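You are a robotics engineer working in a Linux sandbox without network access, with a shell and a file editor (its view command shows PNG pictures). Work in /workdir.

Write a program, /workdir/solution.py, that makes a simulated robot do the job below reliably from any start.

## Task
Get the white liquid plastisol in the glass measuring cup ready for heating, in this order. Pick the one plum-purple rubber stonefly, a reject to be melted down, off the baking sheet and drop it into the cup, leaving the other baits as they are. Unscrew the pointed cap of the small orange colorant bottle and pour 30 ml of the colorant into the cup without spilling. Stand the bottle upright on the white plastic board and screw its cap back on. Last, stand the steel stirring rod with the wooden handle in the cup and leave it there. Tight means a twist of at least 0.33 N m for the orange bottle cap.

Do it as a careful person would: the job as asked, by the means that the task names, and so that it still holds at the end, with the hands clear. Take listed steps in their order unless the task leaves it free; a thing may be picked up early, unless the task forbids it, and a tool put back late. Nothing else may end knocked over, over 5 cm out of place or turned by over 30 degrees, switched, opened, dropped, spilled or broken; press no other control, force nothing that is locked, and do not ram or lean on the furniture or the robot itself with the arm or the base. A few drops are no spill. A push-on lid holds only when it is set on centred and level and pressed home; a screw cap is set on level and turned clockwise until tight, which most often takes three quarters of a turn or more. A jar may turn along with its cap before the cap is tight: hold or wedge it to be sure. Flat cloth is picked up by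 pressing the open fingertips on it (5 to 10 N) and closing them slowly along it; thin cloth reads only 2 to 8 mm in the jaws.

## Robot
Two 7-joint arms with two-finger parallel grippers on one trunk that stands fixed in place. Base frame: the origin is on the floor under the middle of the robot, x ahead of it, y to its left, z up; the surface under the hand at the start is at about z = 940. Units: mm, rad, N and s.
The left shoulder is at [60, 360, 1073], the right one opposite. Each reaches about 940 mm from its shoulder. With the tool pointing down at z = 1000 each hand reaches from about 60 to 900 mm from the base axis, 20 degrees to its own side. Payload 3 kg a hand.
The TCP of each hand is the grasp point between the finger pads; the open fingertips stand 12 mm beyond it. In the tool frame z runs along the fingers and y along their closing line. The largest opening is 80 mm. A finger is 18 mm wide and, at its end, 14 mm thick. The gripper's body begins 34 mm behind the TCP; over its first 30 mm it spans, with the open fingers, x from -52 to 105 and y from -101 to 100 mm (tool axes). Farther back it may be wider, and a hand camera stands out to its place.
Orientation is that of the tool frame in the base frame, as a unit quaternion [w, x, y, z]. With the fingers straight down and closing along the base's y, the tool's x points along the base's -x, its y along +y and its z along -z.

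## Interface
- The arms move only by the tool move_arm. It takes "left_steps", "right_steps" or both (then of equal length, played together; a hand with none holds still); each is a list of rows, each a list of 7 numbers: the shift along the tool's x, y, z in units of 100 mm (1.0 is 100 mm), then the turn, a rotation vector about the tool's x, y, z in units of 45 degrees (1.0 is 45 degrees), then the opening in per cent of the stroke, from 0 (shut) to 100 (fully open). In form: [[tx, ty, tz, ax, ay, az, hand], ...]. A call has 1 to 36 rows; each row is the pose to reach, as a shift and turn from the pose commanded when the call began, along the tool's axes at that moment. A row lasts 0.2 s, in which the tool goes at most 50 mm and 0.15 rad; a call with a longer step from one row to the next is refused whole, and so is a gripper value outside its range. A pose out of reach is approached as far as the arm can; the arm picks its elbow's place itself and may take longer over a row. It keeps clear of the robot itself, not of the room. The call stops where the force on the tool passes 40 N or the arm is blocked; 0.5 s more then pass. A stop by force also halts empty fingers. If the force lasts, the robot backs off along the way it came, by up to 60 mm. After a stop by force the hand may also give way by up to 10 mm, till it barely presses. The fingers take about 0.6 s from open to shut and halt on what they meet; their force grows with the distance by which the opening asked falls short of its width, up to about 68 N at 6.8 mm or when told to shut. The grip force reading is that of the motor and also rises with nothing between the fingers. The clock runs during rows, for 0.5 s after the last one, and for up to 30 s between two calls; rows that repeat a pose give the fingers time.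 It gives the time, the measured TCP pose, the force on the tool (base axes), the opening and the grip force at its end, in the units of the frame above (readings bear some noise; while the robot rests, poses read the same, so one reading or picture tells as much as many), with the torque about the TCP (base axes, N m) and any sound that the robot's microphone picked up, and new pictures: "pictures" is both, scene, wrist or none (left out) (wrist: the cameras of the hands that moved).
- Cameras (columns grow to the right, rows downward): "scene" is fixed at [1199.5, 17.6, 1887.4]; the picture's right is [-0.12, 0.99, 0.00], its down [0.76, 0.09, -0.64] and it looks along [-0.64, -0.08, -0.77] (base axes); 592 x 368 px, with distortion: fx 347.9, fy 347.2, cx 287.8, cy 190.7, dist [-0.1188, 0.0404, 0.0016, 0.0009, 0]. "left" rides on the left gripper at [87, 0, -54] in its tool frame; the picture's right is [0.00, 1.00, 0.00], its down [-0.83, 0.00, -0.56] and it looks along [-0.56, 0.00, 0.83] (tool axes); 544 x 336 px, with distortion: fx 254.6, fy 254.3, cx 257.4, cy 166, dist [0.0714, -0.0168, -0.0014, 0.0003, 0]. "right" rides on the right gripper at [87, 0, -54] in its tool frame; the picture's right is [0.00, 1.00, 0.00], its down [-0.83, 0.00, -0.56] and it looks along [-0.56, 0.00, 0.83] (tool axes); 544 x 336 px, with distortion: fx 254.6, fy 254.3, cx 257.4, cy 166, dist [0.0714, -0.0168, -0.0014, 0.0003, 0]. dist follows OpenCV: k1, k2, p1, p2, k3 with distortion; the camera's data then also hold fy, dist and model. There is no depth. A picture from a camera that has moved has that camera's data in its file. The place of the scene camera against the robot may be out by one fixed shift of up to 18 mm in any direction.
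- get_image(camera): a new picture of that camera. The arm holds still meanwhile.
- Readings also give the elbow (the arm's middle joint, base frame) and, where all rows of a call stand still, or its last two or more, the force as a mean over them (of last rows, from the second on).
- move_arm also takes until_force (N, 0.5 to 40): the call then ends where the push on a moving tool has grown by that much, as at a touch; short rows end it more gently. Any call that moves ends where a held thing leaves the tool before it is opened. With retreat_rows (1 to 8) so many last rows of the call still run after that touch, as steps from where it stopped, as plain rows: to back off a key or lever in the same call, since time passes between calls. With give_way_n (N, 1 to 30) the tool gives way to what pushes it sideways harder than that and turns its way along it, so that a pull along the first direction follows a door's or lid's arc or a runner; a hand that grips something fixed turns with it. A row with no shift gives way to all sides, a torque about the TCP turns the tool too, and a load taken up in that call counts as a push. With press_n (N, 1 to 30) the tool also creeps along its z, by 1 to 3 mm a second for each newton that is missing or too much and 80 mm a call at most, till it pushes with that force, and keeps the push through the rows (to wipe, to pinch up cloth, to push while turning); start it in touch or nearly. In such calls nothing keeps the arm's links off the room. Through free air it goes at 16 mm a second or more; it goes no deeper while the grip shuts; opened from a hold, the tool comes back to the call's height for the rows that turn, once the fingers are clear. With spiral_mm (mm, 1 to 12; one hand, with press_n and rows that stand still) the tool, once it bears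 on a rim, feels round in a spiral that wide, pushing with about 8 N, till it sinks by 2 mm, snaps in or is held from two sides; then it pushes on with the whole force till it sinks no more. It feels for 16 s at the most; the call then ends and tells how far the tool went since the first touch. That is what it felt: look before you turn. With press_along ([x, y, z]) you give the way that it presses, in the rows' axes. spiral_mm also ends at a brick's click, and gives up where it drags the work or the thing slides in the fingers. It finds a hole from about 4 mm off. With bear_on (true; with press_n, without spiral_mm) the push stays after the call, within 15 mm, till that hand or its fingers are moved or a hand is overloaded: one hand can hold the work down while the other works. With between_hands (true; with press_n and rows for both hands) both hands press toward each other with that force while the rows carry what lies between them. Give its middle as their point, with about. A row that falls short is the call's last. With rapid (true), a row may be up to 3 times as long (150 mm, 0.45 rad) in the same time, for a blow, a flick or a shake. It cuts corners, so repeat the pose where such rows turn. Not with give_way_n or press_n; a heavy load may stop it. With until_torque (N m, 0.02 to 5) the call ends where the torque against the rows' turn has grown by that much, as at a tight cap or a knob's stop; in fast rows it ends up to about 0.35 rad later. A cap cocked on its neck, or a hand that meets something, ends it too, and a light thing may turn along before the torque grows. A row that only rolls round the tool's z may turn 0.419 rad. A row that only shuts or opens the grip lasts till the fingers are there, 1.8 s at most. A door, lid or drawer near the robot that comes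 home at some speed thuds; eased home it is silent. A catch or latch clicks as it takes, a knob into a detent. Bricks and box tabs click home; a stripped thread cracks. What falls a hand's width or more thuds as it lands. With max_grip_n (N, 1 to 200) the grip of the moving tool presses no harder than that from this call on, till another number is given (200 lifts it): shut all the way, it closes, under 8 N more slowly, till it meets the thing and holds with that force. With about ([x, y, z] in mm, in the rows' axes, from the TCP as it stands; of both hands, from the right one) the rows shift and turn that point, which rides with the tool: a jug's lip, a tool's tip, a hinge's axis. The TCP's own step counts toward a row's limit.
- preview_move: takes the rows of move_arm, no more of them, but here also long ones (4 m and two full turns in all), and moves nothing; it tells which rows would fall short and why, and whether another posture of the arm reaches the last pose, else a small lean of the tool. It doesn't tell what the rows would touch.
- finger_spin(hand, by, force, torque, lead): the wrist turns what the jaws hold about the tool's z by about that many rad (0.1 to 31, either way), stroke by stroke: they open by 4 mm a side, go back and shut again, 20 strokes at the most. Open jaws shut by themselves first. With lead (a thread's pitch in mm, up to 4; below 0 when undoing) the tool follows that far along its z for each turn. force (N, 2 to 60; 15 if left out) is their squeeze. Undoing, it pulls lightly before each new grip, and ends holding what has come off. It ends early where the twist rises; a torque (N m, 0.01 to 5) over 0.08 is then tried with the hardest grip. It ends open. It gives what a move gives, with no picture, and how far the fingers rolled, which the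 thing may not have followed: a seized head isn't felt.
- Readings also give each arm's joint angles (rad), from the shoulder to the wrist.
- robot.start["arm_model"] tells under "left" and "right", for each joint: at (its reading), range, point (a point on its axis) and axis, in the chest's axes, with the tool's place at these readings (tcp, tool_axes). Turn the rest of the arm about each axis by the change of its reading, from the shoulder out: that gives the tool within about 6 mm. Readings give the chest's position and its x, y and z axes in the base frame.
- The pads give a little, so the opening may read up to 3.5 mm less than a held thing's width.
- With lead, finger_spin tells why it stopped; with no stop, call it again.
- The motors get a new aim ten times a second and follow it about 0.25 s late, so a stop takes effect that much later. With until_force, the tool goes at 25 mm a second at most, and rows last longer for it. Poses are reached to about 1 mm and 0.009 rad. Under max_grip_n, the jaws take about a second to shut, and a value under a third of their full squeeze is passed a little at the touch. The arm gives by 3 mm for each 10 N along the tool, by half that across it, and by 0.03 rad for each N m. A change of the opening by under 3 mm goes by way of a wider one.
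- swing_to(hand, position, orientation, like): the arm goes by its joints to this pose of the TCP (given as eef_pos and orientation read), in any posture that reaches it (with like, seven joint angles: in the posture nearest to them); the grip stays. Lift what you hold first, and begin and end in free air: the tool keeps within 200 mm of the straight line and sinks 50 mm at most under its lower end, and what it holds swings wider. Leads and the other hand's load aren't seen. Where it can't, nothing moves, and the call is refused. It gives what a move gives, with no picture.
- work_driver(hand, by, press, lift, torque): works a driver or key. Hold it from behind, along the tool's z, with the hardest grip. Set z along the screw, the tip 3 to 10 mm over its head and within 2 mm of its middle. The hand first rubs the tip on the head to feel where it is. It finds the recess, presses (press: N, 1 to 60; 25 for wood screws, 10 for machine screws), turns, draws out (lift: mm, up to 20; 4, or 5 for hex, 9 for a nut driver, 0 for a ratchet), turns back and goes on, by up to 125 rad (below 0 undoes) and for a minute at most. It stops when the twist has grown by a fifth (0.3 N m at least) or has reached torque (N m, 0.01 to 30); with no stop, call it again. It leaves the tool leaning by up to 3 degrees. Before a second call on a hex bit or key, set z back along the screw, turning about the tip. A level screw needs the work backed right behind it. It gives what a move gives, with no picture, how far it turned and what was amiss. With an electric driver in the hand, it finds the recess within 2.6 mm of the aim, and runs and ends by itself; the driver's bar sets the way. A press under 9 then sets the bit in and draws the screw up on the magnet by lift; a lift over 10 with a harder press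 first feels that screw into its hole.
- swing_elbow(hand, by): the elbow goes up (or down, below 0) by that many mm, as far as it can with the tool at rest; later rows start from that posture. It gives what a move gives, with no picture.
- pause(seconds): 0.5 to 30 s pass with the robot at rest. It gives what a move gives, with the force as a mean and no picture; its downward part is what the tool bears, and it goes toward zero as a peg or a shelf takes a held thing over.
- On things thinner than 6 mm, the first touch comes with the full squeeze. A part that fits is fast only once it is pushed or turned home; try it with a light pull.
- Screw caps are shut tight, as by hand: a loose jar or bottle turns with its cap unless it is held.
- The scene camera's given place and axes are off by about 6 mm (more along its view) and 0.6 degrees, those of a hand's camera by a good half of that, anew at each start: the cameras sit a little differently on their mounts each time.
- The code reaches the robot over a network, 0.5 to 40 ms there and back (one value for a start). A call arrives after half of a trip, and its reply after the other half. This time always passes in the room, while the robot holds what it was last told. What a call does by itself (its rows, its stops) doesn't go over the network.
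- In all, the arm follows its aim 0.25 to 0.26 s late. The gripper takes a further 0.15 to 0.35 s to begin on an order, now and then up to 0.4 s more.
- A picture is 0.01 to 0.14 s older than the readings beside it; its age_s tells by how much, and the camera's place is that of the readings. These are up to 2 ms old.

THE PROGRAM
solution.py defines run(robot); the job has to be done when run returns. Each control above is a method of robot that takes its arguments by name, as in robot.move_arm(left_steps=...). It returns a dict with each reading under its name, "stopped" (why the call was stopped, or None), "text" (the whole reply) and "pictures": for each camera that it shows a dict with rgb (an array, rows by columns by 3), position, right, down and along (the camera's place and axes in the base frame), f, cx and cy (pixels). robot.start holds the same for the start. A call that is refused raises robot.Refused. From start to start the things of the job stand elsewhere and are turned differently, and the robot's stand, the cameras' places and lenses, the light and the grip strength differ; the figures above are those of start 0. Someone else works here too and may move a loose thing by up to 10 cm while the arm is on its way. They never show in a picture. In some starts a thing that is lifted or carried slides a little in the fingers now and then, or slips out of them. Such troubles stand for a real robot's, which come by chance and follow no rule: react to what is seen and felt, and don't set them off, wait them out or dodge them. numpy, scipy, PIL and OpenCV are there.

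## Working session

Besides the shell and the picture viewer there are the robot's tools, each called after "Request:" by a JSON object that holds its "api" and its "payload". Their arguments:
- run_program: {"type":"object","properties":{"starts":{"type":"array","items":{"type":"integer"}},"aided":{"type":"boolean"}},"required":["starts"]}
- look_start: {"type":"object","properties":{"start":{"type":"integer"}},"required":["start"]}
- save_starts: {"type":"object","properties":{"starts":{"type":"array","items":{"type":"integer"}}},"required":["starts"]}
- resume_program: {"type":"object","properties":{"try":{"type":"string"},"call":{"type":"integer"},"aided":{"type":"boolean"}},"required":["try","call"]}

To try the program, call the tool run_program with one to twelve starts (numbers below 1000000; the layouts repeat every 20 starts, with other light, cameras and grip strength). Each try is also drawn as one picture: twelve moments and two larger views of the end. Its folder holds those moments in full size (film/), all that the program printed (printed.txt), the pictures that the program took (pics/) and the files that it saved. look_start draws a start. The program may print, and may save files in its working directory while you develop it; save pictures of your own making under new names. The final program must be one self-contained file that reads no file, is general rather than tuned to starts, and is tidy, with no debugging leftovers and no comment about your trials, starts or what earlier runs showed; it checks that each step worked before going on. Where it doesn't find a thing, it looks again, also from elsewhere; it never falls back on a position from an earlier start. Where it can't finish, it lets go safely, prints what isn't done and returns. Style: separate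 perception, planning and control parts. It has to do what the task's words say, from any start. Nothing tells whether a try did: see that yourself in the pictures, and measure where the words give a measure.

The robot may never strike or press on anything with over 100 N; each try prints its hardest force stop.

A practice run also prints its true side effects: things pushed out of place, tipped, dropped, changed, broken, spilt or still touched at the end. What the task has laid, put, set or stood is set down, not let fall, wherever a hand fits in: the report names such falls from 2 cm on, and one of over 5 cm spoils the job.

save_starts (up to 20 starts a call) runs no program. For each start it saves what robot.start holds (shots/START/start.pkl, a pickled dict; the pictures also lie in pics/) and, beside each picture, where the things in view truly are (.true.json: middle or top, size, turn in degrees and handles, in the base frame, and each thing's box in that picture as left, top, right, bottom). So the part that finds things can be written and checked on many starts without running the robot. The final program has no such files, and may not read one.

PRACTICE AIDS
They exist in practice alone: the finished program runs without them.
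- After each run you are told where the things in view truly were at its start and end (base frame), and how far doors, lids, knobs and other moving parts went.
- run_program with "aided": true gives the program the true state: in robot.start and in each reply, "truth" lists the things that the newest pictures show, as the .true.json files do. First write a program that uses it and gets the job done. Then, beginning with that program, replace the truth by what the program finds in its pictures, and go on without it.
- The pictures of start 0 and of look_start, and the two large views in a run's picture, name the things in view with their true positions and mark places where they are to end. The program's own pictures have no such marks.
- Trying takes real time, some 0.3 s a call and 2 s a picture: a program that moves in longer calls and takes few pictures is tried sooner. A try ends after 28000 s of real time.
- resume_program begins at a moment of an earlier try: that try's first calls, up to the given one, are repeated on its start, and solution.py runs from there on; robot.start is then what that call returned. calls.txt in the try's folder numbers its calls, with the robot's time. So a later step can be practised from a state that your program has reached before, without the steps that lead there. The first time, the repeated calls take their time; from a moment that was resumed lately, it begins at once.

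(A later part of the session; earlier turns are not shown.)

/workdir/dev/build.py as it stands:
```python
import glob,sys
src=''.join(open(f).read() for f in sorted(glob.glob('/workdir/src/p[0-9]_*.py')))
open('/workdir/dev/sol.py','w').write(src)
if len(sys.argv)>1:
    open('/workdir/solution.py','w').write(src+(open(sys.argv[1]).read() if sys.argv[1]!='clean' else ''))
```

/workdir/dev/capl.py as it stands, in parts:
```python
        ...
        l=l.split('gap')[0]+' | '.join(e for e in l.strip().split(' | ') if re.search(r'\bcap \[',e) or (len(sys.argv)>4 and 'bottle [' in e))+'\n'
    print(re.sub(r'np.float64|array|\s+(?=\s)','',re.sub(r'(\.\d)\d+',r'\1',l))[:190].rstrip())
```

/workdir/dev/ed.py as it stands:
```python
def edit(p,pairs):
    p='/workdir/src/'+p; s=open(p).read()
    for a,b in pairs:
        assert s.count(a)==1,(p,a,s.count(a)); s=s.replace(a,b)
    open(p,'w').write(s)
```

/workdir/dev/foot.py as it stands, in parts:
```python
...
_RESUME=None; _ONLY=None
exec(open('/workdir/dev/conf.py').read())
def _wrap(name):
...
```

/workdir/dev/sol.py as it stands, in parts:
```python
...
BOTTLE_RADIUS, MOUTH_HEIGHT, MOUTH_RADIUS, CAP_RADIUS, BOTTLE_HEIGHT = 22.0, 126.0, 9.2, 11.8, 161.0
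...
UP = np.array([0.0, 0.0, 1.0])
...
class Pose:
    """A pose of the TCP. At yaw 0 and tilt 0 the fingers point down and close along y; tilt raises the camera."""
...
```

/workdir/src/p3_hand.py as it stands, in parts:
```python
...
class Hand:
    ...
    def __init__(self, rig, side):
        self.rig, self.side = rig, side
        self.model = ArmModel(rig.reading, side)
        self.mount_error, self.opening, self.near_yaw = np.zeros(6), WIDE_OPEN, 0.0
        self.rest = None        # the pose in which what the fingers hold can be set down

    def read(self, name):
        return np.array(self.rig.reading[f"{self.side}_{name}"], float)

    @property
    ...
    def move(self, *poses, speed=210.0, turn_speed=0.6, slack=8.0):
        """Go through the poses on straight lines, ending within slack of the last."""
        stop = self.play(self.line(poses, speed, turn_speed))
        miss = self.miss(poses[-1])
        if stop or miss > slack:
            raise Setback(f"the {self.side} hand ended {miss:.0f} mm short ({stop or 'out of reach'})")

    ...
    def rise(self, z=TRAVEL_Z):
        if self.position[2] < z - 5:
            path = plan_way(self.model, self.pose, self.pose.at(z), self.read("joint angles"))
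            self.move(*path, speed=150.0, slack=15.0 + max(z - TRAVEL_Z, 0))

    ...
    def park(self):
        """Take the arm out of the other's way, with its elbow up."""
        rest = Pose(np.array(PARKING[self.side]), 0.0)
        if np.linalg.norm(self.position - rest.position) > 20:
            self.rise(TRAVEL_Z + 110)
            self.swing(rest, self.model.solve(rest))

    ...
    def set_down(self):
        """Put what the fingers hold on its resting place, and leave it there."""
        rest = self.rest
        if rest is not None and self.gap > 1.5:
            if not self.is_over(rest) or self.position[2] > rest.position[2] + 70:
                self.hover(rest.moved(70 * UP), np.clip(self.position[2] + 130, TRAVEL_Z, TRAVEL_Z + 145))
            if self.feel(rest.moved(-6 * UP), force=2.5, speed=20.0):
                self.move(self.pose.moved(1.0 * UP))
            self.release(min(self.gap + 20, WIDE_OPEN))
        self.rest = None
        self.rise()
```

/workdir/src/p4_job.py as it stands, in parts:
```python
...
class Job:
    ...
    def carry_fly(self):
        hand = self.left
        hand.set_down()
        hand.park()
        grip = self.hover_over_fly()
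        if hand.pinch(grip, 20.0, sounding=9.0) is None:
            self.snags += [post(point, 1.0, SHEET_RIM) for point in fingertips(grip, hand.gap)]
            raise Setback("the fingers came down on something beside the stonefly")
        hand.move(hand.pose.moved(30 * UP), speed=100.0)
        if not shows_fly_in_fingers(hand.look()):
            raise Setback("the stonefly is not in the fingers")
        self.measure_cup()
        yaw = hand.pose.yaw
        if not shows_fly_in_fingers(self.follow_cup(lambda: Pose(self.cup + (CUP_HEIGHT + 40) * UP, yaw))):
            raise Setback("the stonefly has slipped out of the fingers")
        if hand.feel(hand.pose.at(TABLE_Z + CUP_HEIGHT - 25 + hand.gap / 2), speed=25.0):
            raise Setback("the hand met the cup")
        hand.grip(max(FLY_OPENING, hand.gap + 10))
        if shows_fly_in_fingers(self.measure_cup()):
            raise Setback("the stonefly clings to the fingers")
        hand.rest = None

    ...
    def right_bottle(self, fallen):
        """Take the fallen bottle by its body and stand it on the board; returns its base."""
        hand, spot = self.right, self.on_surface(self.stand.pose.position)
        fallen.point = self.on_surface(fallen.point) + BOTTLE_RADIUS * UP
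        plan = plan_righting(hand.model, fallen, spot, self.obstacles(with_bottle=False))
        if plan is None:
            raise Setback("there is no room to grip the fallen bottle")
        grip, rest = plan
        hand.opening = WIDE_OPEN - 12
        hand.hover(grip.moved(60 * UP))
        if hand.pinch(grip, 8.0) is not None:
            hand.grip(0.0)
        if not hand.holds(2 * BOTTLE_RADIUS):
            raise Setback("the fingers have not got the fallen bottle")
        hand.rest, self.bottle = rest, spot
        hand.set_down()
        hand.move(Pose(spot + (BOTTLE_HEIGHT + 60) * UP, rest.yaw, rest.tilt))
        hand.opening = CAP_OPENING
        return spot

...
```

```bash
cd /workdir; for s in 261 267 266; do awk '/INJECTED/{f=1} f' runs/045_start$s/log.txt | sed 's/ \?| \(board\|cup\|cap\|rod\)[^|]*//g; s/fly \[[^|]*|//; s/np.float64//g; s/position=array//g' | cut -c1-230 | grep -v "first_free\|grip right" | head -19; echo; done; grep -h "righting\| ! " runs/045_start{276,271,268}/log.txt | sed 's/np.float64//g; s/position=array//g'| cut -c1-170
```

```text
[34 59s 65] INJECTED
[37 66s 72]   pic right gap 48.1  bottle [ 543 -114  962] y-70 t90
[37 66s 72]   find_bottle None
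[41 74s 79]   pic right gap 48.1  bottle [ 543 -114  962] y-70 t90
[41 74s 79]   find_bottle [ 492.28 -131.16  940.  ]
[41 74s 80]   find_fallen_bottle Lying(point=array([ 485.89, -134.51,  962.  ]), yaw=(0.34791895639282555))
[43 77s 83]   pic right gap 48.1  bottle [ 543 -114  962] y-70 t90
[43 77s 83]   find_fallen_bottle Lying(point=array([ 485.87, -134.84,  962.  ]), yaw=(0.34833216986472076))
[43 77s 83]   plan_righting [Pose(([ 553.54, -110.26,  962.  ]), yaw=(3.4899248234545133), tilt=(-0.20943951023931956)), Pose(([ 696.59, -262.63, 1023.  ]), yaw=(-1.4191544348614873), tilt=(1.361356816555577))]
[48 92s 98]   ! move_arm ["stopped in row 16 (right hand): the force on the tool changed by as much as was asked; the commanded pose now lies on the row's line, as far along as "]
[48 92s 98]   feel right True [ 554.7 -111.   964.4] to end [ 1.16 -0.74  2.4 ] F [ 0.4 -0.1 -1. ]
[57 116s 137]   ! move_arm ["stopped in row 18 (right hand): the force on the tool changed by as much as was asked; the commanded pose now lies on the row's line, as far along as "]
[57 116s 137]   feel right True [ 697.4 -261.5 1028.3] to end [ 0.81  1.13 11.3 ] F [-0.1  0.2 -0.3]
[64 124s 146]   ! move_arm ['right hand out of reach, approached as far as the arm can: row 8 (row 8: the arm is stretched; short by 2.0 mm and 0.052 rad)']
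[64 124s 146] PRINT Trying again: the right hand ended 72 mm short (out of reach).
[65 125s 148]   ! move_arm ['right hand out of reach, approached as far as the arm can: row 1 (row 1: the arm is stretched; short by 1.0 mm and 0.105 rad)']
[65 125s 148] PRINT Trying again: the right hand ended 138 mm short (out of reach).
[66 126s 148]   ! move_arm ['right hand out of reach, approached as far as the arm can: row 1 (row 1: the arm is stretched; short by 1.0 mm and 0.105 rad)']
[66 126s 148] PRINT Trying again: the right hand ended 138 mm short (out of reach).

[36 64s 71] INJECTED
[39 71s 79]   pic right gap 48.6  bottle [ 515 -105  961] y-60 t91
[39 71s 79]   find_bottle None
[43 80s 87]   pic right gap 48.6  bottle [ 515 -105  961] y-60 t91
[43 80s 87]   find_bottle None
[43 80s 88]   find_fallen_bottle Lying(point=array([570.6 , -72.92, 962.  ]), yaw=(3.6584919653683525))
[45 82s 92]   pic right gap 48.6  bottle [ 515 -105  961] y-60 t91
[45 82s 92]   find_fallen_bottle Lying(point=array([570.43, -73.93, 962.  ]), yaw=(3.6538662161432423))
[45 82s 92]   plan_righting [Pose(([ 520.74, -101.87,  962.  ]), yaw=(0.5122735625534489), tilt=(-0.20943951023931956)), Pose(([ 724.88, -221.08, 1008.  ]), yaw=(-1.3645330734535361), tilt=(1.361356816555577))]
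[52 95s 105]   feel right False [ 520.5 -101.6  963.2] to end [-0.24  0.27  1.2 ] F [-0.7  0.   0.1]
[59 114s 136]   ! move_arm ["stopped in row 21 (right hand): the force on the tool changed by as much as was asked; the commanded pose now lies on the row's line, as far along as "]
[59 114s 136]   feel right True [ 724.8 -220.6 1007.6] to end [-0.08  0.48  5.6 ] F [ 0.6 -0.8 -0.2]
[66 123s 146]   ! move_arm ['right hand out of reach, approached as far as the arm can: row 5 (row 5: the arm is stretched; short by 1.0 mm and 0.087 rad)']
[66 123s 146] PRINT Trying again: the right hand ended 92 mm short (out of reach).
[67 123s 147]   ! move_arm ['right hand out of reach, approached as far as the arm can: row 1 (row 1: the arm is stretched; short by 0.0 mm and 0.122 rad)']
[67 123s 147] PRINT Trying again: the right hand ended 128 mm short (out of reach).
[68 124s 147]   ! move_arm ['right hand out of reach, approached as far as the arm can: row 1 (row 1: the arm is stretched; short by 1.0 mm and 0.122 rad)']
[68 124s 147] PRINT Trying again: the right hand ended 128 mm short (out of reach).
[69 125s 148]   ! move_arm ['right hand out of reach, approached as far as the arm can: row 1 (row 1: the arm is stretched; short by 1.0 mm and 0.122 rad)']

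[34 60s 62] INJECTED
[37 68s 69]   pic right gap 47.6  bottle [579 -39 962] y164 t90
[37 68s 69]   find_bottle None
[41 76s 78]   pic right gap 47.6  bottle [579 -39 962] y164 t90
[41 76s 78]   find_bottle None
[41 76s 79]   find_fallen_bottle Lying(point=array([561.35, -98.7 , 962.  ]), yaw=(1.290071124764064))
[43 79s 82]   pic right gap 47.6  bottle [579 -39 962] y164 t90
[43 79s 82]   find_fallen_bottle Lying(point=array([561.79, -98.69, 962.  ]), yaw=(1.2901983578528122))
[43 79s 83]   plan_righting [Pose(([577.58, -43.92, 962.  ]), yaw=(-1.4325152752583423), tilt=(0.0)), Pose(([ 657.14, -222.01, 1008.  ]), yaw=(-1.3439835343606485), tilt=(1.5707963267948966))]
[48 90s 92]   feel right False [577.6 -43.7 962. ] to end [0.02 0.22 0.  ] F [ 0.2 -0.2 -0.1]
[54 107s 119]   ! move_arm ["stopped in row 20 (right hand): the force on the tool changed by as much as was asked; the commanded pose now lies on the row's line, as far along as "]
[54 107s 119]   feel right True [ 657.5 -221.8 1007.5] to end [0.36 0.21 5.5 ] F [ 0.4 -0.4 -0.5]
[63 119s 129]   pic right gap 47.8  bottle [ 656 -222 1014] y-123 t0
[63 119s 129]   find_bottle [ 657.7  -221.19  951.  ]
[66 126s 136]   pic right gap 47.8  bottle [ 656 -222 1014] y-123 t0
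[66 126s 136]   find_bottle [ 655.73 -221.64  951.  ]
[68 130s 139]   feel right False [ 656.5 -221.2 1082.2] to end [-0.21  0.22  0.2 ] F [0.4 0.6 0.5]
[79 152s 172]   grip left (0.0,) 42.0
[82 191s 224]   ! finger_spin ['fingers rolled: -7.679', 'strokes: 3', 'stopped: it has come off its thread and is still held']

[47 86s 94]   plan_righting [Pose(([608.66, -74.93, 962.  ]), yaw=(2.677611085908415), tilt=(-0.20943951023931956)), Pose(([ 676.1 , -241.73, 1008.  ]), yaw=(-1.381230125
[63 130s 154]   ! move_arm ["stopped in row 19 (right hand): the force on the tool changed by as much as was asked; the commanded pose now lies on the row's line, as far 
[94 202s 246]   ! finger_spin ['fingers rolled: -4.887', 'strokes: 3', 'stopped: it has come off its thread and is still held']
[100 221s 280]   ! move_arm ["stopped in row 20 (right hand): the force on the tool changed by as much as was asked; the commanded pose now lies on the row's line, as far
[33 60s 61]   ! move_arm ['heard: thud']
[43 79s 82]   plan_righting [Pose(([455.97, -47.69, 962.  ]), yaw=(3.031820443003511), tilt=(-0.20943951023931956)), Pose(([ 657.72, -223.26, 1008.  ]), yaw=(-1.345382350
[58 121s 134]   ! move_arm ["stopped in row 20 (right hand): the force on the tool changed by as much as was asked; the commanded pose now lies on the row's line, as far 
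[84 205s 231]   ! finger_spin ['fingers rolled: -7.679', 'strokes: 3', 'stopped: it has come off its thread and is still held']
[90 223s 261]   ! move_arm ["stopped in row 20 (right hand): the force on the tool changed by as much as was asked; the commanded pose now lies on the row's line, as far 
[33 59s 61]   ! move_arm ['heard: thud']
[43 78s 82]   plan_righting [Pose(([556.28, -66.25, 962.  ]), yaw=(2.1498841914124407), tilt=(-0.20943951023931956)), Pose(([ 680.97, -198.84, 1035.  ]), yaw=(-1.31698398
[57 115s 130]   ! move_arm ["stopped in row 19 (right hand): the force on the tool changed by as much as was asked; the commanded pose now lies on the row's line, as far 
[91 192s 231]   ! finger_spin ['fingers rolled: -4.887', 'strokes: 3', 'stopped: it has come off its thread and is still held']
[97 211s 270]   ! move_arm ["stopped in row 20 (right hand): the force on the tool changed by as much as was asked; the commanded pose now lies on the row's line, as far 
```

```bash
cd /workdir; cat > /tmp/e7.py <<'EOF'
import sys,re; sys.path.insert(0,'/workdir/dev')
from ed import edit
edit('p3_hand.py',[('''        """Put what the fingers hold on its resting place, and leave it there."""''','''        """Put what the fingers hold on its resting place, and rise; a wrist that has flipped is unwound by parking."""'''),
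('''        self.rest = None
        self.rise()
''','''        self.rest = None
        self.rise()
        if abs(self.read("joint angles")[4]) > 1.2:
            self.park()
''')])
edit('p4_job.py',[('''        hand.move(Pose(spot + (BOTTLE_HEIGHT + 60) * UP, rest.yaw, rest.tilt))
''','''        hand.park()
''')])
EOF
python3 /tmp/e7.py; python3 dev/build.py dev/foot.py; python3 dev/names.py | grep -v "STEP\|MARGIN"; ls shots | tr '\n' ' '
```

```text
lines 2010 longest 125
0 1 10 11 12 13 14 15 16 17 18 19 2 3 4 5 6 7 8 9 
```

Request:
{"api": "save_starts", "payload": {"starts": [500,501,502,503,504,505,506,507,508,509,510,511,512,513,514,515,516,517,518,519]}}

```text
shots/500: start.pkl, pics/000_scene.true.json, pics/000_right.true.json, pics/000_left.true.json
shots/501: start.pkl, pics/000_scene.true.json, pics/000_right.true.json, pics/000_left.true.json
shots/502: start.pkl, pics/000_scene.true.json, pics/000_right.true.json, pics/000_left.true.json
shots/503: start.pkl, pics/000_scene.true.json, pics/000_right.true.json, pics/000_left.true.json
shots/504: start.pkl, pics/000_scene.true.json, pics/000_right.true.json, pics/000_left.true.json
shots/505: start.pkl, pics/000_scene.true.json, pics/000_right.true.json, pics/000_left.true.json
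shots/506: start.pkl, pics/000_scene.true.json, pics/000_right.true.json, pics/000_left.true.json
shots/507: start.pkl, pics/000_scene.true.json, pics/000_right.true.json, pics/000_left.true.json
shots/508: start.pkl, pics/000_scene.true.json, pics/000_right.true.json, pics/000_left.true.json
shots/509: start.pkl, pics/000_scene.true.json, pics/000_right.true.json, pics/000_left.true.json
shots/510: start.pkl, pics/000_scene.true.json, pics/000_right.true.json, pics/000_left.true.json
shots/511: start.pkl, pics/000_scene.true.json, pics/000_right.true.json, pics/000_left.true.json
shots/512: start.pkl, pics/000_scene.true.json, pics/000_right.true.json, pics/000_left.true.json
shots/513: start.pkl, pics/000_scene.true.json, pics/000_right.true.json, pics/000_left.true.json
shots/514: start.pkl, pics/000_scene.true.json, pics/000_right.true.json, pics/000_left.true.json
shots/515: start.pkl, pics/000_scene.true.json, pics/000_right.true.json, pics/000_left.true.json
shots/516: start.pkl, pics/000_scene.true.json, pics/000_right.true.json, pics/000_left.true.json
shots/517: start.pkl, pics/000_scene.true.json, pics/000_right.true.json, pics/000_left.true.json
shots/518: start.pkl, pics/000_scene.true.json, pics/000_right.true.json, pics/000_left.true.json
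shots/519: start.pkl, pics/000_scene.true.json, pics/000_right.true.json, pics/000_left.true.json
```

Request:
{"api": "save_starts", "payload": {"starts": [520,521,522,523,524,525,526,527,528,529,530,531,532,533,534,535,536,537,538,539]}}

```text
shots/520: start.pkl, pics/000_scene.true.json, pics/000_right.true.json, pics/000_left.true.json
shots/521: start.pkl, pics/000_scene.true.json, pics/000_right.true.json, pics/000_left.true.json
shots/522: start.pkl, pics/000_scene.true.json, pics/000_right.true.json, pics/000_left.true.json
shots/523: start.pkl, pics/000_scene.true.json, pics/000_right.true.json, pics/000_left.true.json
shots/524: start.pkl, pics/000_scene.true.json, pics/000_right.true.json, pics/000_left.true.json
shots/525: start.pkl, pics/000_scene.true.json, pics/000_right.true.json, pics/000_left.true.json
shots/526: start.pkl, pics/000_scene.true.json, pics/000_right.true.json, pics/000_left.true.json
shots/527: start.pkl, pics/000_scene.true.json, pics/000_right.true.json, pics/000_left.true.json
shots/528: start.pkl, pics/000_scene.true.json, pics/000_right.true.json, pics/000_left.true.json
shots/529: start.pkl, pics/000_scene.true.json, pics/000_right.true.json, pics/000_left.true.json
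shots/530: start.pkl, pics/000_scene.true.json, pics/000_right.true.json, pics/000_left.true.json
shots/531: start.pkl, pics/000_scene.true.json, pics/000_right.true.json, pics/000_left.true.json
shots/532: start.pkl, pics/000_scene.true.json, pics/000_right.true.json, pics/000_left.true.json
shots/533: start.pkl, pics/000_scene.true.json, pics/000_right.true.json, pics/000_left.true.json
shots/534: start.pkl, pics/000_scene.true.json, pics/000_right.true.json, pics/000_left.true.json
shots/535: start.pkl, pics/000_scene.true.json, pics/000_right.true.json, pics/000_left.true.json
shots/536: start.pkl, pics/000_scene.true.json, pics/000_right.true.json, pics/000_left.true.json
shots/537: start.pkl, pics/000_scene.true.json, pics/000_right.true.json, pics/000_left.true.json
shots/538: start.pkl, pics/000_scene.true.json, pics/000_right.true.json, pics/000_left.true.json
shots/539: start.pkl, pics/000_scene.true.json, pics/000_right.true.json, pics/000_left.true.json
```

Request:
{"api": "save_starts", "payload": {"starts": [540,541,542,543,544,545,546,547,548,549,550,551,552,553,554,555,556,557,558,559]}}

```text
shots/540: start.pkl, pics/000_scene.true.json, pics/000_right.true.json, pics/000_left.true.json
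shots/541: start.pkl, pics/000_scene.true.json, pics/000_right.true.json, pics/000_left.true.json
shots/542: start.pkl, pics/000_scene.true.json, pics/000_right.true.json, pics/000_left.true.json
shots/543: start.pkl, pics/000_scene.true.json, pics/000_right.true.json, pics/000_left.true.json
shots/544: start.pkl, pics/000_scene.true.json, pics/000_right.true.json, pics/000_left.true.json
shots/545: start.pkl, pics/000_scene.true.json, pics/000_right.true.json, pics/000_left.true.json
shots/546: start.pkl, pics/000_scene.true.json, pics/000_right.true.json, pics/000_left.true.json
shots/547: start.pkl, pics/000_scene.true.json, pics/000_right.true.json, pics/000_left.true.json
shots/548: start.pkl, pics/000_scene.true.json, pics/000_right.true.json, pics/000_left.true.json
shots/549: start.pkl, pics/000_scene.true.json, pics/000_right.true.json, pics/000_left.true.json
shots/550: start.pkl, pics/000_scene.true.json, pics/000_right.true.json, pics/000_left.true.json
shots/551: start.pkl, pics/000_scene.true.json, pics/000_right.true.json, pics/000_left.true.json
shots/552: start.pkl, pics/000_scene.true.json, pics/000_right.true.json, pics/000_left.true.json
shots/553: start.pkl, pics/000_scene.true.json, pics/000_right.true.json, pics/000_left.true.json
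shots/554: start.pkl, pics/000_scene.true.json, pics/000_right.true.json, pics/000_left.true.json
shots/555: start.pkl, pics/000_scene.true.json, pics/000_right.true.json, pics/000_left.true.json
shots/556: start.pkl, pics/000_scene.true.json, pics/000_right.true.json, pics/000_left.true.json
shots/557: start.pkl, pics/000_scene.true.json, pics/000_right.true.json, pics/000_left.true.json
shots/558: start.pkl, pics/000_scene.true.json, pics/000_right.true.json, pics/000_left.true.json
shots/559: start.pkl, pics/000_scene.true.json, pics/000_right.true.json, pics/000_left.true.json
```

```bash
cd /workdir; ls; ls dev; cat dev/conf.py | head -50; wc -l src/*.py; ls shots | head -80
```

```text
dev
dump.py
pics
runs
shots
solution.py
src
src_v21
src_v25
src_v28
src_v34
src_v39
src_v41
start0
__pycache__
build.py
capl.py
clean_v25.py
conf.py
conf_inject.py
conf_inject2.py
data.py
ed.py
foot.py
k1.py
k10.py
k11.py
k12.py
k13.py
k14.py
k15.py
k16.py
k2.py
k3.py
k4.py
k5.py
k6.py
k7.py
k8.py
k9.py
lg.py
lib0.py
m1.py
m10.py
m2.py
m3.py
m4.py
m5.py
m6.py
m7.py
m8.py
m9.py
mc.py
mc2.py
mc3.py
mc4.py
mc5.py
mont.py
n1.py
n2.py
n3.py
n4.py
n5.py
n6.py
names.py
o.png
q1.py
q2.py
r1.py
r10.py
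r11.py
r2.py
r3.py
r4.py
r5.py
r6.py
r7.py
r8.py
r9.py
roddata.py
sol.py
sol_old.py
t1.py
t2.py
t3.py
vis0.py
xhead.py
_CASES={(469,-141):30,(556,-117):75,(548,-40):-20,(380,-40):-15,(590,-69):200,(522,28):-60}
_C=[None]
_sv=Job.survey
def _sv2(self):
    global _ONLY
    _sv(self)
    for k,v in _CASES.items():
        if apart(k,self.bottle)<4.5: _C[0]=v; _ONLY=['survey','open_bottle']
    _w('CASE',_C)
Job.survey=_sv2
_ho=Job.hand_bottle_over
def _ho2(self):
    if _C[0] is not None:
        d=deg(_C[0]); _C[0]=None; h=self.right; h.opening=0.
        p=Pose(self.bottle+150*UP-30*heading(d),0.); h.move(p.moved(70*UP),p); h.move(p.moved(95*heading(d)),speed=50.); h.rise(); _w('INJECTED')
    _ho(self)
Job.hand_bottle_over=_ho2
   60 src/p0_head.py
  586 src/p1_see.py
  431 src/p2_plan.py
  216 src/p3_hand.py
  717 src/p4_job.py
 2010 total
0
1
10
11
12
13
14
15
16
17
18
19
2
3
4
5
500
501
502
503
504
505
506
507
508
509
510
511
512
513
514
515
516
517
518
519
520
521
522
523
524
525
526
527
528
529
530
531
532
533
534
535
536
537
538
539
540
541
542
543
544
545
546
547
548
549
550
551
552
553
554
555
556
557
558
559
6
7
8
9
```

```bash
cd /workdir; cat dev/data.py; cat dev/build.py; cat dev/foot.py
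```

```text
import json,glob,os,numpy as np,cv2
def load(f):
    f=f[:-4] if f.endswith('.png') else f
    d=json.load(open(f+'.json')); d['rgb']=cv2.imread(f+'.png')[:,:,::-1].copy(); return d
def layout(s):
    T={}
    for c in ['scene','left','right']:
        for t in json.load(open(f'/workdir/shots/{s%20}/pics/000_{c}.true.json'))['things']: T[t['name']]=t
    return T
def u(a): a=np.radians(a); return np.array([np.cos(a),np.sin(a)])
def cupc(T): t=T['measuring cup']; return np.array(t['centre'][:2])+21.7*u(t["yaw"])
SURV=[21,23,25,28,31,33]
def surv(s):
    f=sorted(glob.glob(f'/workdir/runs/008_start{s}/pics/*.png')); L=[x for x in f if 'left' in x]; R=[x for x in f if 'right' in x]
    return dict(cl=L[1],cr=R[1],sheet=L[2],board=R[2],fly=L[3],b0=R[3],b1=R[4],cup=L[4],rod=L[5])
def tile(ims,cols,out,scale=1):
    ims=[cv2.cvtColor(i,cv2.COLOR_GRAY2RGB) if i.ndim==2 else i for i in ims]
    ims=[cv2.resize(np.clip(i,0,255).astype(np.uint8),None,fx=scale,fy=scale,interpolation=cv2.INTER_AREA if scale<1 else cv2.INTER_CUBIC) for i in ims]
    h=max(i.shape[0] for i in ims);w=max(i.shape[1] for i in ims); W=np.zeros((h*((len(ims)+cols-1)//cols),w*cols,3),np.uint8)
    for k,i in enumerate(ims): W[h*(k//cols):h*(k//cols)+i.shape[0],w*(k%cols):w*(k%cols)+i.shape[1]]=i
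    cv2.imwrite(out,W[:,:,::-1])
S2=[22,24,26,27,32,33]
def surv2(s):
    f=sorted(glob.glob(f'/workdir/runs/011_start{s}/pics/*.png')); return [x for x in f if 'left' in x],[x for x in f if 'right' in x]
def tool_of(p):
    import sol
    u_,_,v=np.linalg.svd(np.column_stack([p['right'],p['down'],p['along']])); u2,_,v2=np.linalg.svd(sol.CAMERA_AXES_IN_TOOL)
    R=u_@v@(u2@v2).T; return np.array(p['position'])-R@sol.CAMERA_IN_TOOL,R
class Dbg:
    def __init__(s): s.ims=[]
    def __call__(s,*a):
        if hasattr(a[0],'rgb'):
            v,rays,res,out=a; im=cv2.resize(np.clip(v.rgb,0,255).astype(np.uint8),None,fx=2,fy=2); px=v.project(v.origin+rays*100)
            for p in out: im[int(p[1]*2+1),int(p[0]*2+1)]=(255,255,0)
            for p,r in zip(px,res): cv2.circle(im,(int(p[0]*2+1),int(p[1]*2+1)),1,(0,255,255) if abs(r)<1.2 else (255,0,255),-1)
            s.ims.append(im)
        else: print(' ',*a,end=' ')
import re,pickle
def pics(run):
    """[(file, call, side, gap, step, {name:(centre,yaw,tilt,{hand:offset})})] of a dev run"""
    files=[f for f in sorted(glob.glob(f'/workdir/runs/{run}/pics/*.png')) if not os.path.basename(f).startswith('000')]
    out=[];step=None
    for l in open(f'/workdir/runs/{run}/log.txt'):
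        if '=== step' in l: step=l.split()[-1]
        m=re.match(r'\[(\d+) .*?\]\s+pic (\w+) gap ([\d.-]+) ?(.*)',l)
        if not m: continue
        T={}
        for e in m.group(4).split(' | '):
            k=re.match(r'(\w+) \[(.*?)\] y(-?\d+) t(-?\d+)(.*)',e)
            if k: T[k.group(1)]=(np.array(k.group(2).split(),float),int(k.group(3)),int(k.group(4)),{h:np.array(v.split(),float) for h,v in re.findall(r'([lr])\[(.*?)\]',k.group(5))})
        out.append([int(m.group(1)),m.group(2),float(m.group(3)),step,T])
    assert len(files)==len(out),(len(files),len(out))
    return [(f,*o) for f,o in zip(files,out)]
def mounts(run):
    f=sorted(glob.glob(f'/workdir/runs/{run}/state_*.pkl'),key=os.path.getmtime)
    f=[x for x in f if 'survey' not in x][0]
    return {k:v[0] for k,v in pickle.load(open(f,'rb'))[1].items()}
import glob,sys
src=''.join(open(f).read() for f in sorted(glob.glob('/workdir/src/p[0-9]_*.py')))
open('/workdir/dev/sol.py','w').write(src)
if len(sys.argv)>1:
    open('/workdir/solution.py','w').write(src+(open(sys.argv[1]).read() if sys.argv[1]!='clean' else ''))

# ---------------- dev footer ----------------
import time as _time, pickle as _pickle, json as _json, sys as _sys, traceback as _tb
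np.set_printoptions(precision=2,suppress=True,linewidth=200)
_LOG=open('log.txt','w'); _S={'n':0,'t0':_time.time(),'clock':0}
_print=print
def _w(*a): _print('[%d %.0fs %.0f]'%(_S['n'],_S['clock'],_time.time()-_S['t0']),*a,file=_LOG,flush=True)
def print(*a): _w('PRINT',*a); _print(*a)
def _short(x):
    if isinstance(x,(tuple,list)): return [_short(y) for y in x][:5]
    if isinstance(x,np.ndarray) and x.size>7: return 'med %.2f'%np.median(x)
    if isinstance(x,float): return round(float(x),2)
    return x
def _spy(name):
    f=globals()[name]
    def g(*a,**k):
        r=f(*a,**k); _w(' ',name,_short(r)); return r
    globals()[name]=g
for _n in 'find_mount_error find_cup find_cup_handle find_level added_volume find_tub find_board find_fly shows_fly_in_fingers find_rod standing_rod_score shows_liquid_round_rod find_bottle find_in_fingers find_standing_bottle find_cap plan_fly_grip first_free plan_stand plan_gauge plan_rod_place plan_righting find_fallen_bottle'.split(): _spy(_n)
_feel,_grip,_spin,_fit=Hand.feel,Hand.grip,Hand.spin,Solid.fit
def _f(self,*p,**k):
    r=_feel(self,*p,**k); _w('  feel',self.side,r,self.position,'to end',self.position-p[-1].position,'F',self.read('contact_force')); return r
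def _g(self,*a):
    r=_grip(self,*a); _w('  grip',self.side,a,r); return r
def _s(self,*a):
    r=_spin(self,*a); _w('  spin',a,r[1],self.position,self.gap); return r
Hand.feel,Hand.grip,Hand.spin=_f,_g,_s
_SHORT={'plum stonefly':'fly','orange colorant bottle':'bottle','orange bottle cap':'cap','stirring rod':'rod','measuring cup':'cup','white board':'board'}
_call=Rig.call
def _logged(self,control,**k):
    r=_call(self,control,**k); _S['n']+=1; _S['clock']=r.get('clock',_S['clock'])
    extra=[l for l in r['text'].split('\n') if l and not l.startswith(('left_','right_','chest','clock','left joints','right joints','stops so far','hardest press'))]
    if extra and control!='get_image': _w('  !',control,[e[:150] for e in extra])
    if abs(r.get('left_elbow',[0,0])[1])>480: _w('  elbow',control,r['left_elbow'])
    if control=='get_image':
        side=k['camera']; out=[]
        for t in r.get('truth',[]):
            if t['name'] in _SHORT:
                c=np.array(t.get('centre',t.get('top',[0,0,0]))); s='%s %s y%d t%d'%(_SHORT[t['name']],c.astype(int),t.get('yaw',0),t.get('tilt',0))
                for h in ('left','right'):
                    p=np.array(self.reading[h+'_eef_pos']); R=Rotation.from_quat(np.roll(self.reading[h+'_orientation'],-1)).as_matrix()
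                    if np.linalg.norm(c-p)<110 and t['name'] not in ('measuring cup','white board'): s+=' %s%s'%(h[0],((c-p)@R).round(1))
                out.append(s)
        _w('  pic',side,'gap',self.reading[side+'_finger_gap'],' | '.join(out))
    return r
Rig.call=_logged
def _state(job):
    d={k:v for k,v in job.__dict__.items() if k not in('rig','left','right')}
    return _pickle.dumps((_plain(d),{h.side:(h.mount_error,h.opening,h.near_yaw,_plain(h.rest)) for h in (job.left,job.right)},{k:v for k,v in job.rig.reading.items() if k not in('pictures','truth')},_S['n']))
def _plain(x):
    if isinstance(x,dict): return {k:_plain(v) for k,v in x.items() if k!='survey_views'}
    if hasattr(x,'__dataclass_fields__'): return ('__dc',type(x).__name__,_plain(x.__dict__))
    return x
def _unplain(x):
    if isinstance(x,dict): return {k:_unplain(v) for k,v in x.items()}
    if isinstance(x,tuple) and len(x)==3 and isinstance(x[0],str) and x[0]=='__dc': return globals()[x[1]](**_unplain(x[2]))
    return x
_NAMES=['survey','drop_fly','open_bottle','pour','stand_bottle','close_bottle','stand_rod']
_RESUME=None; _ONLY=None
exec(open('/workdir/dev/conf.py').read())
def _wrap(name):
    f=getattr(Job,name)
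    def g(self):
        if _RESUME and _NAMES.index(name)<_NAMES.index(_RESUME[1]): return
        if _ONLY and name not in _ONLY: return
        _w('=== step',name); open('state_%s.pkl'%name,'wb').write(_state(self))
        try: f(self)
        except Setback: raise
        except Exception: _w(_tb.format_exc()); raise
    setattr(Job,name,g)
for _n in _NAMES: _wrap(_n)
if _RESUME:
    _init=Job.__init__
    def _resumed(self,robot):
        d,hands,reading,n=_pickle.load(open('/workdir/runs/%s/state_%s.pkl'%_RESUME,'rb'))
        class R:
            start={**reading,**robot.start}; Refused=robot.Refused
            def __getattr__(s,k): return getattr(robot,k)
        _init(self,R()); self.__dict__.update(_unplain(d)); _S['n']=n
        for h in (self.left,self.right): h.mount_error,h.opening,h.near_yaw,r=hands[h.side]; h.rest=_unplain(r)
    Job.__init__=_resumed
```

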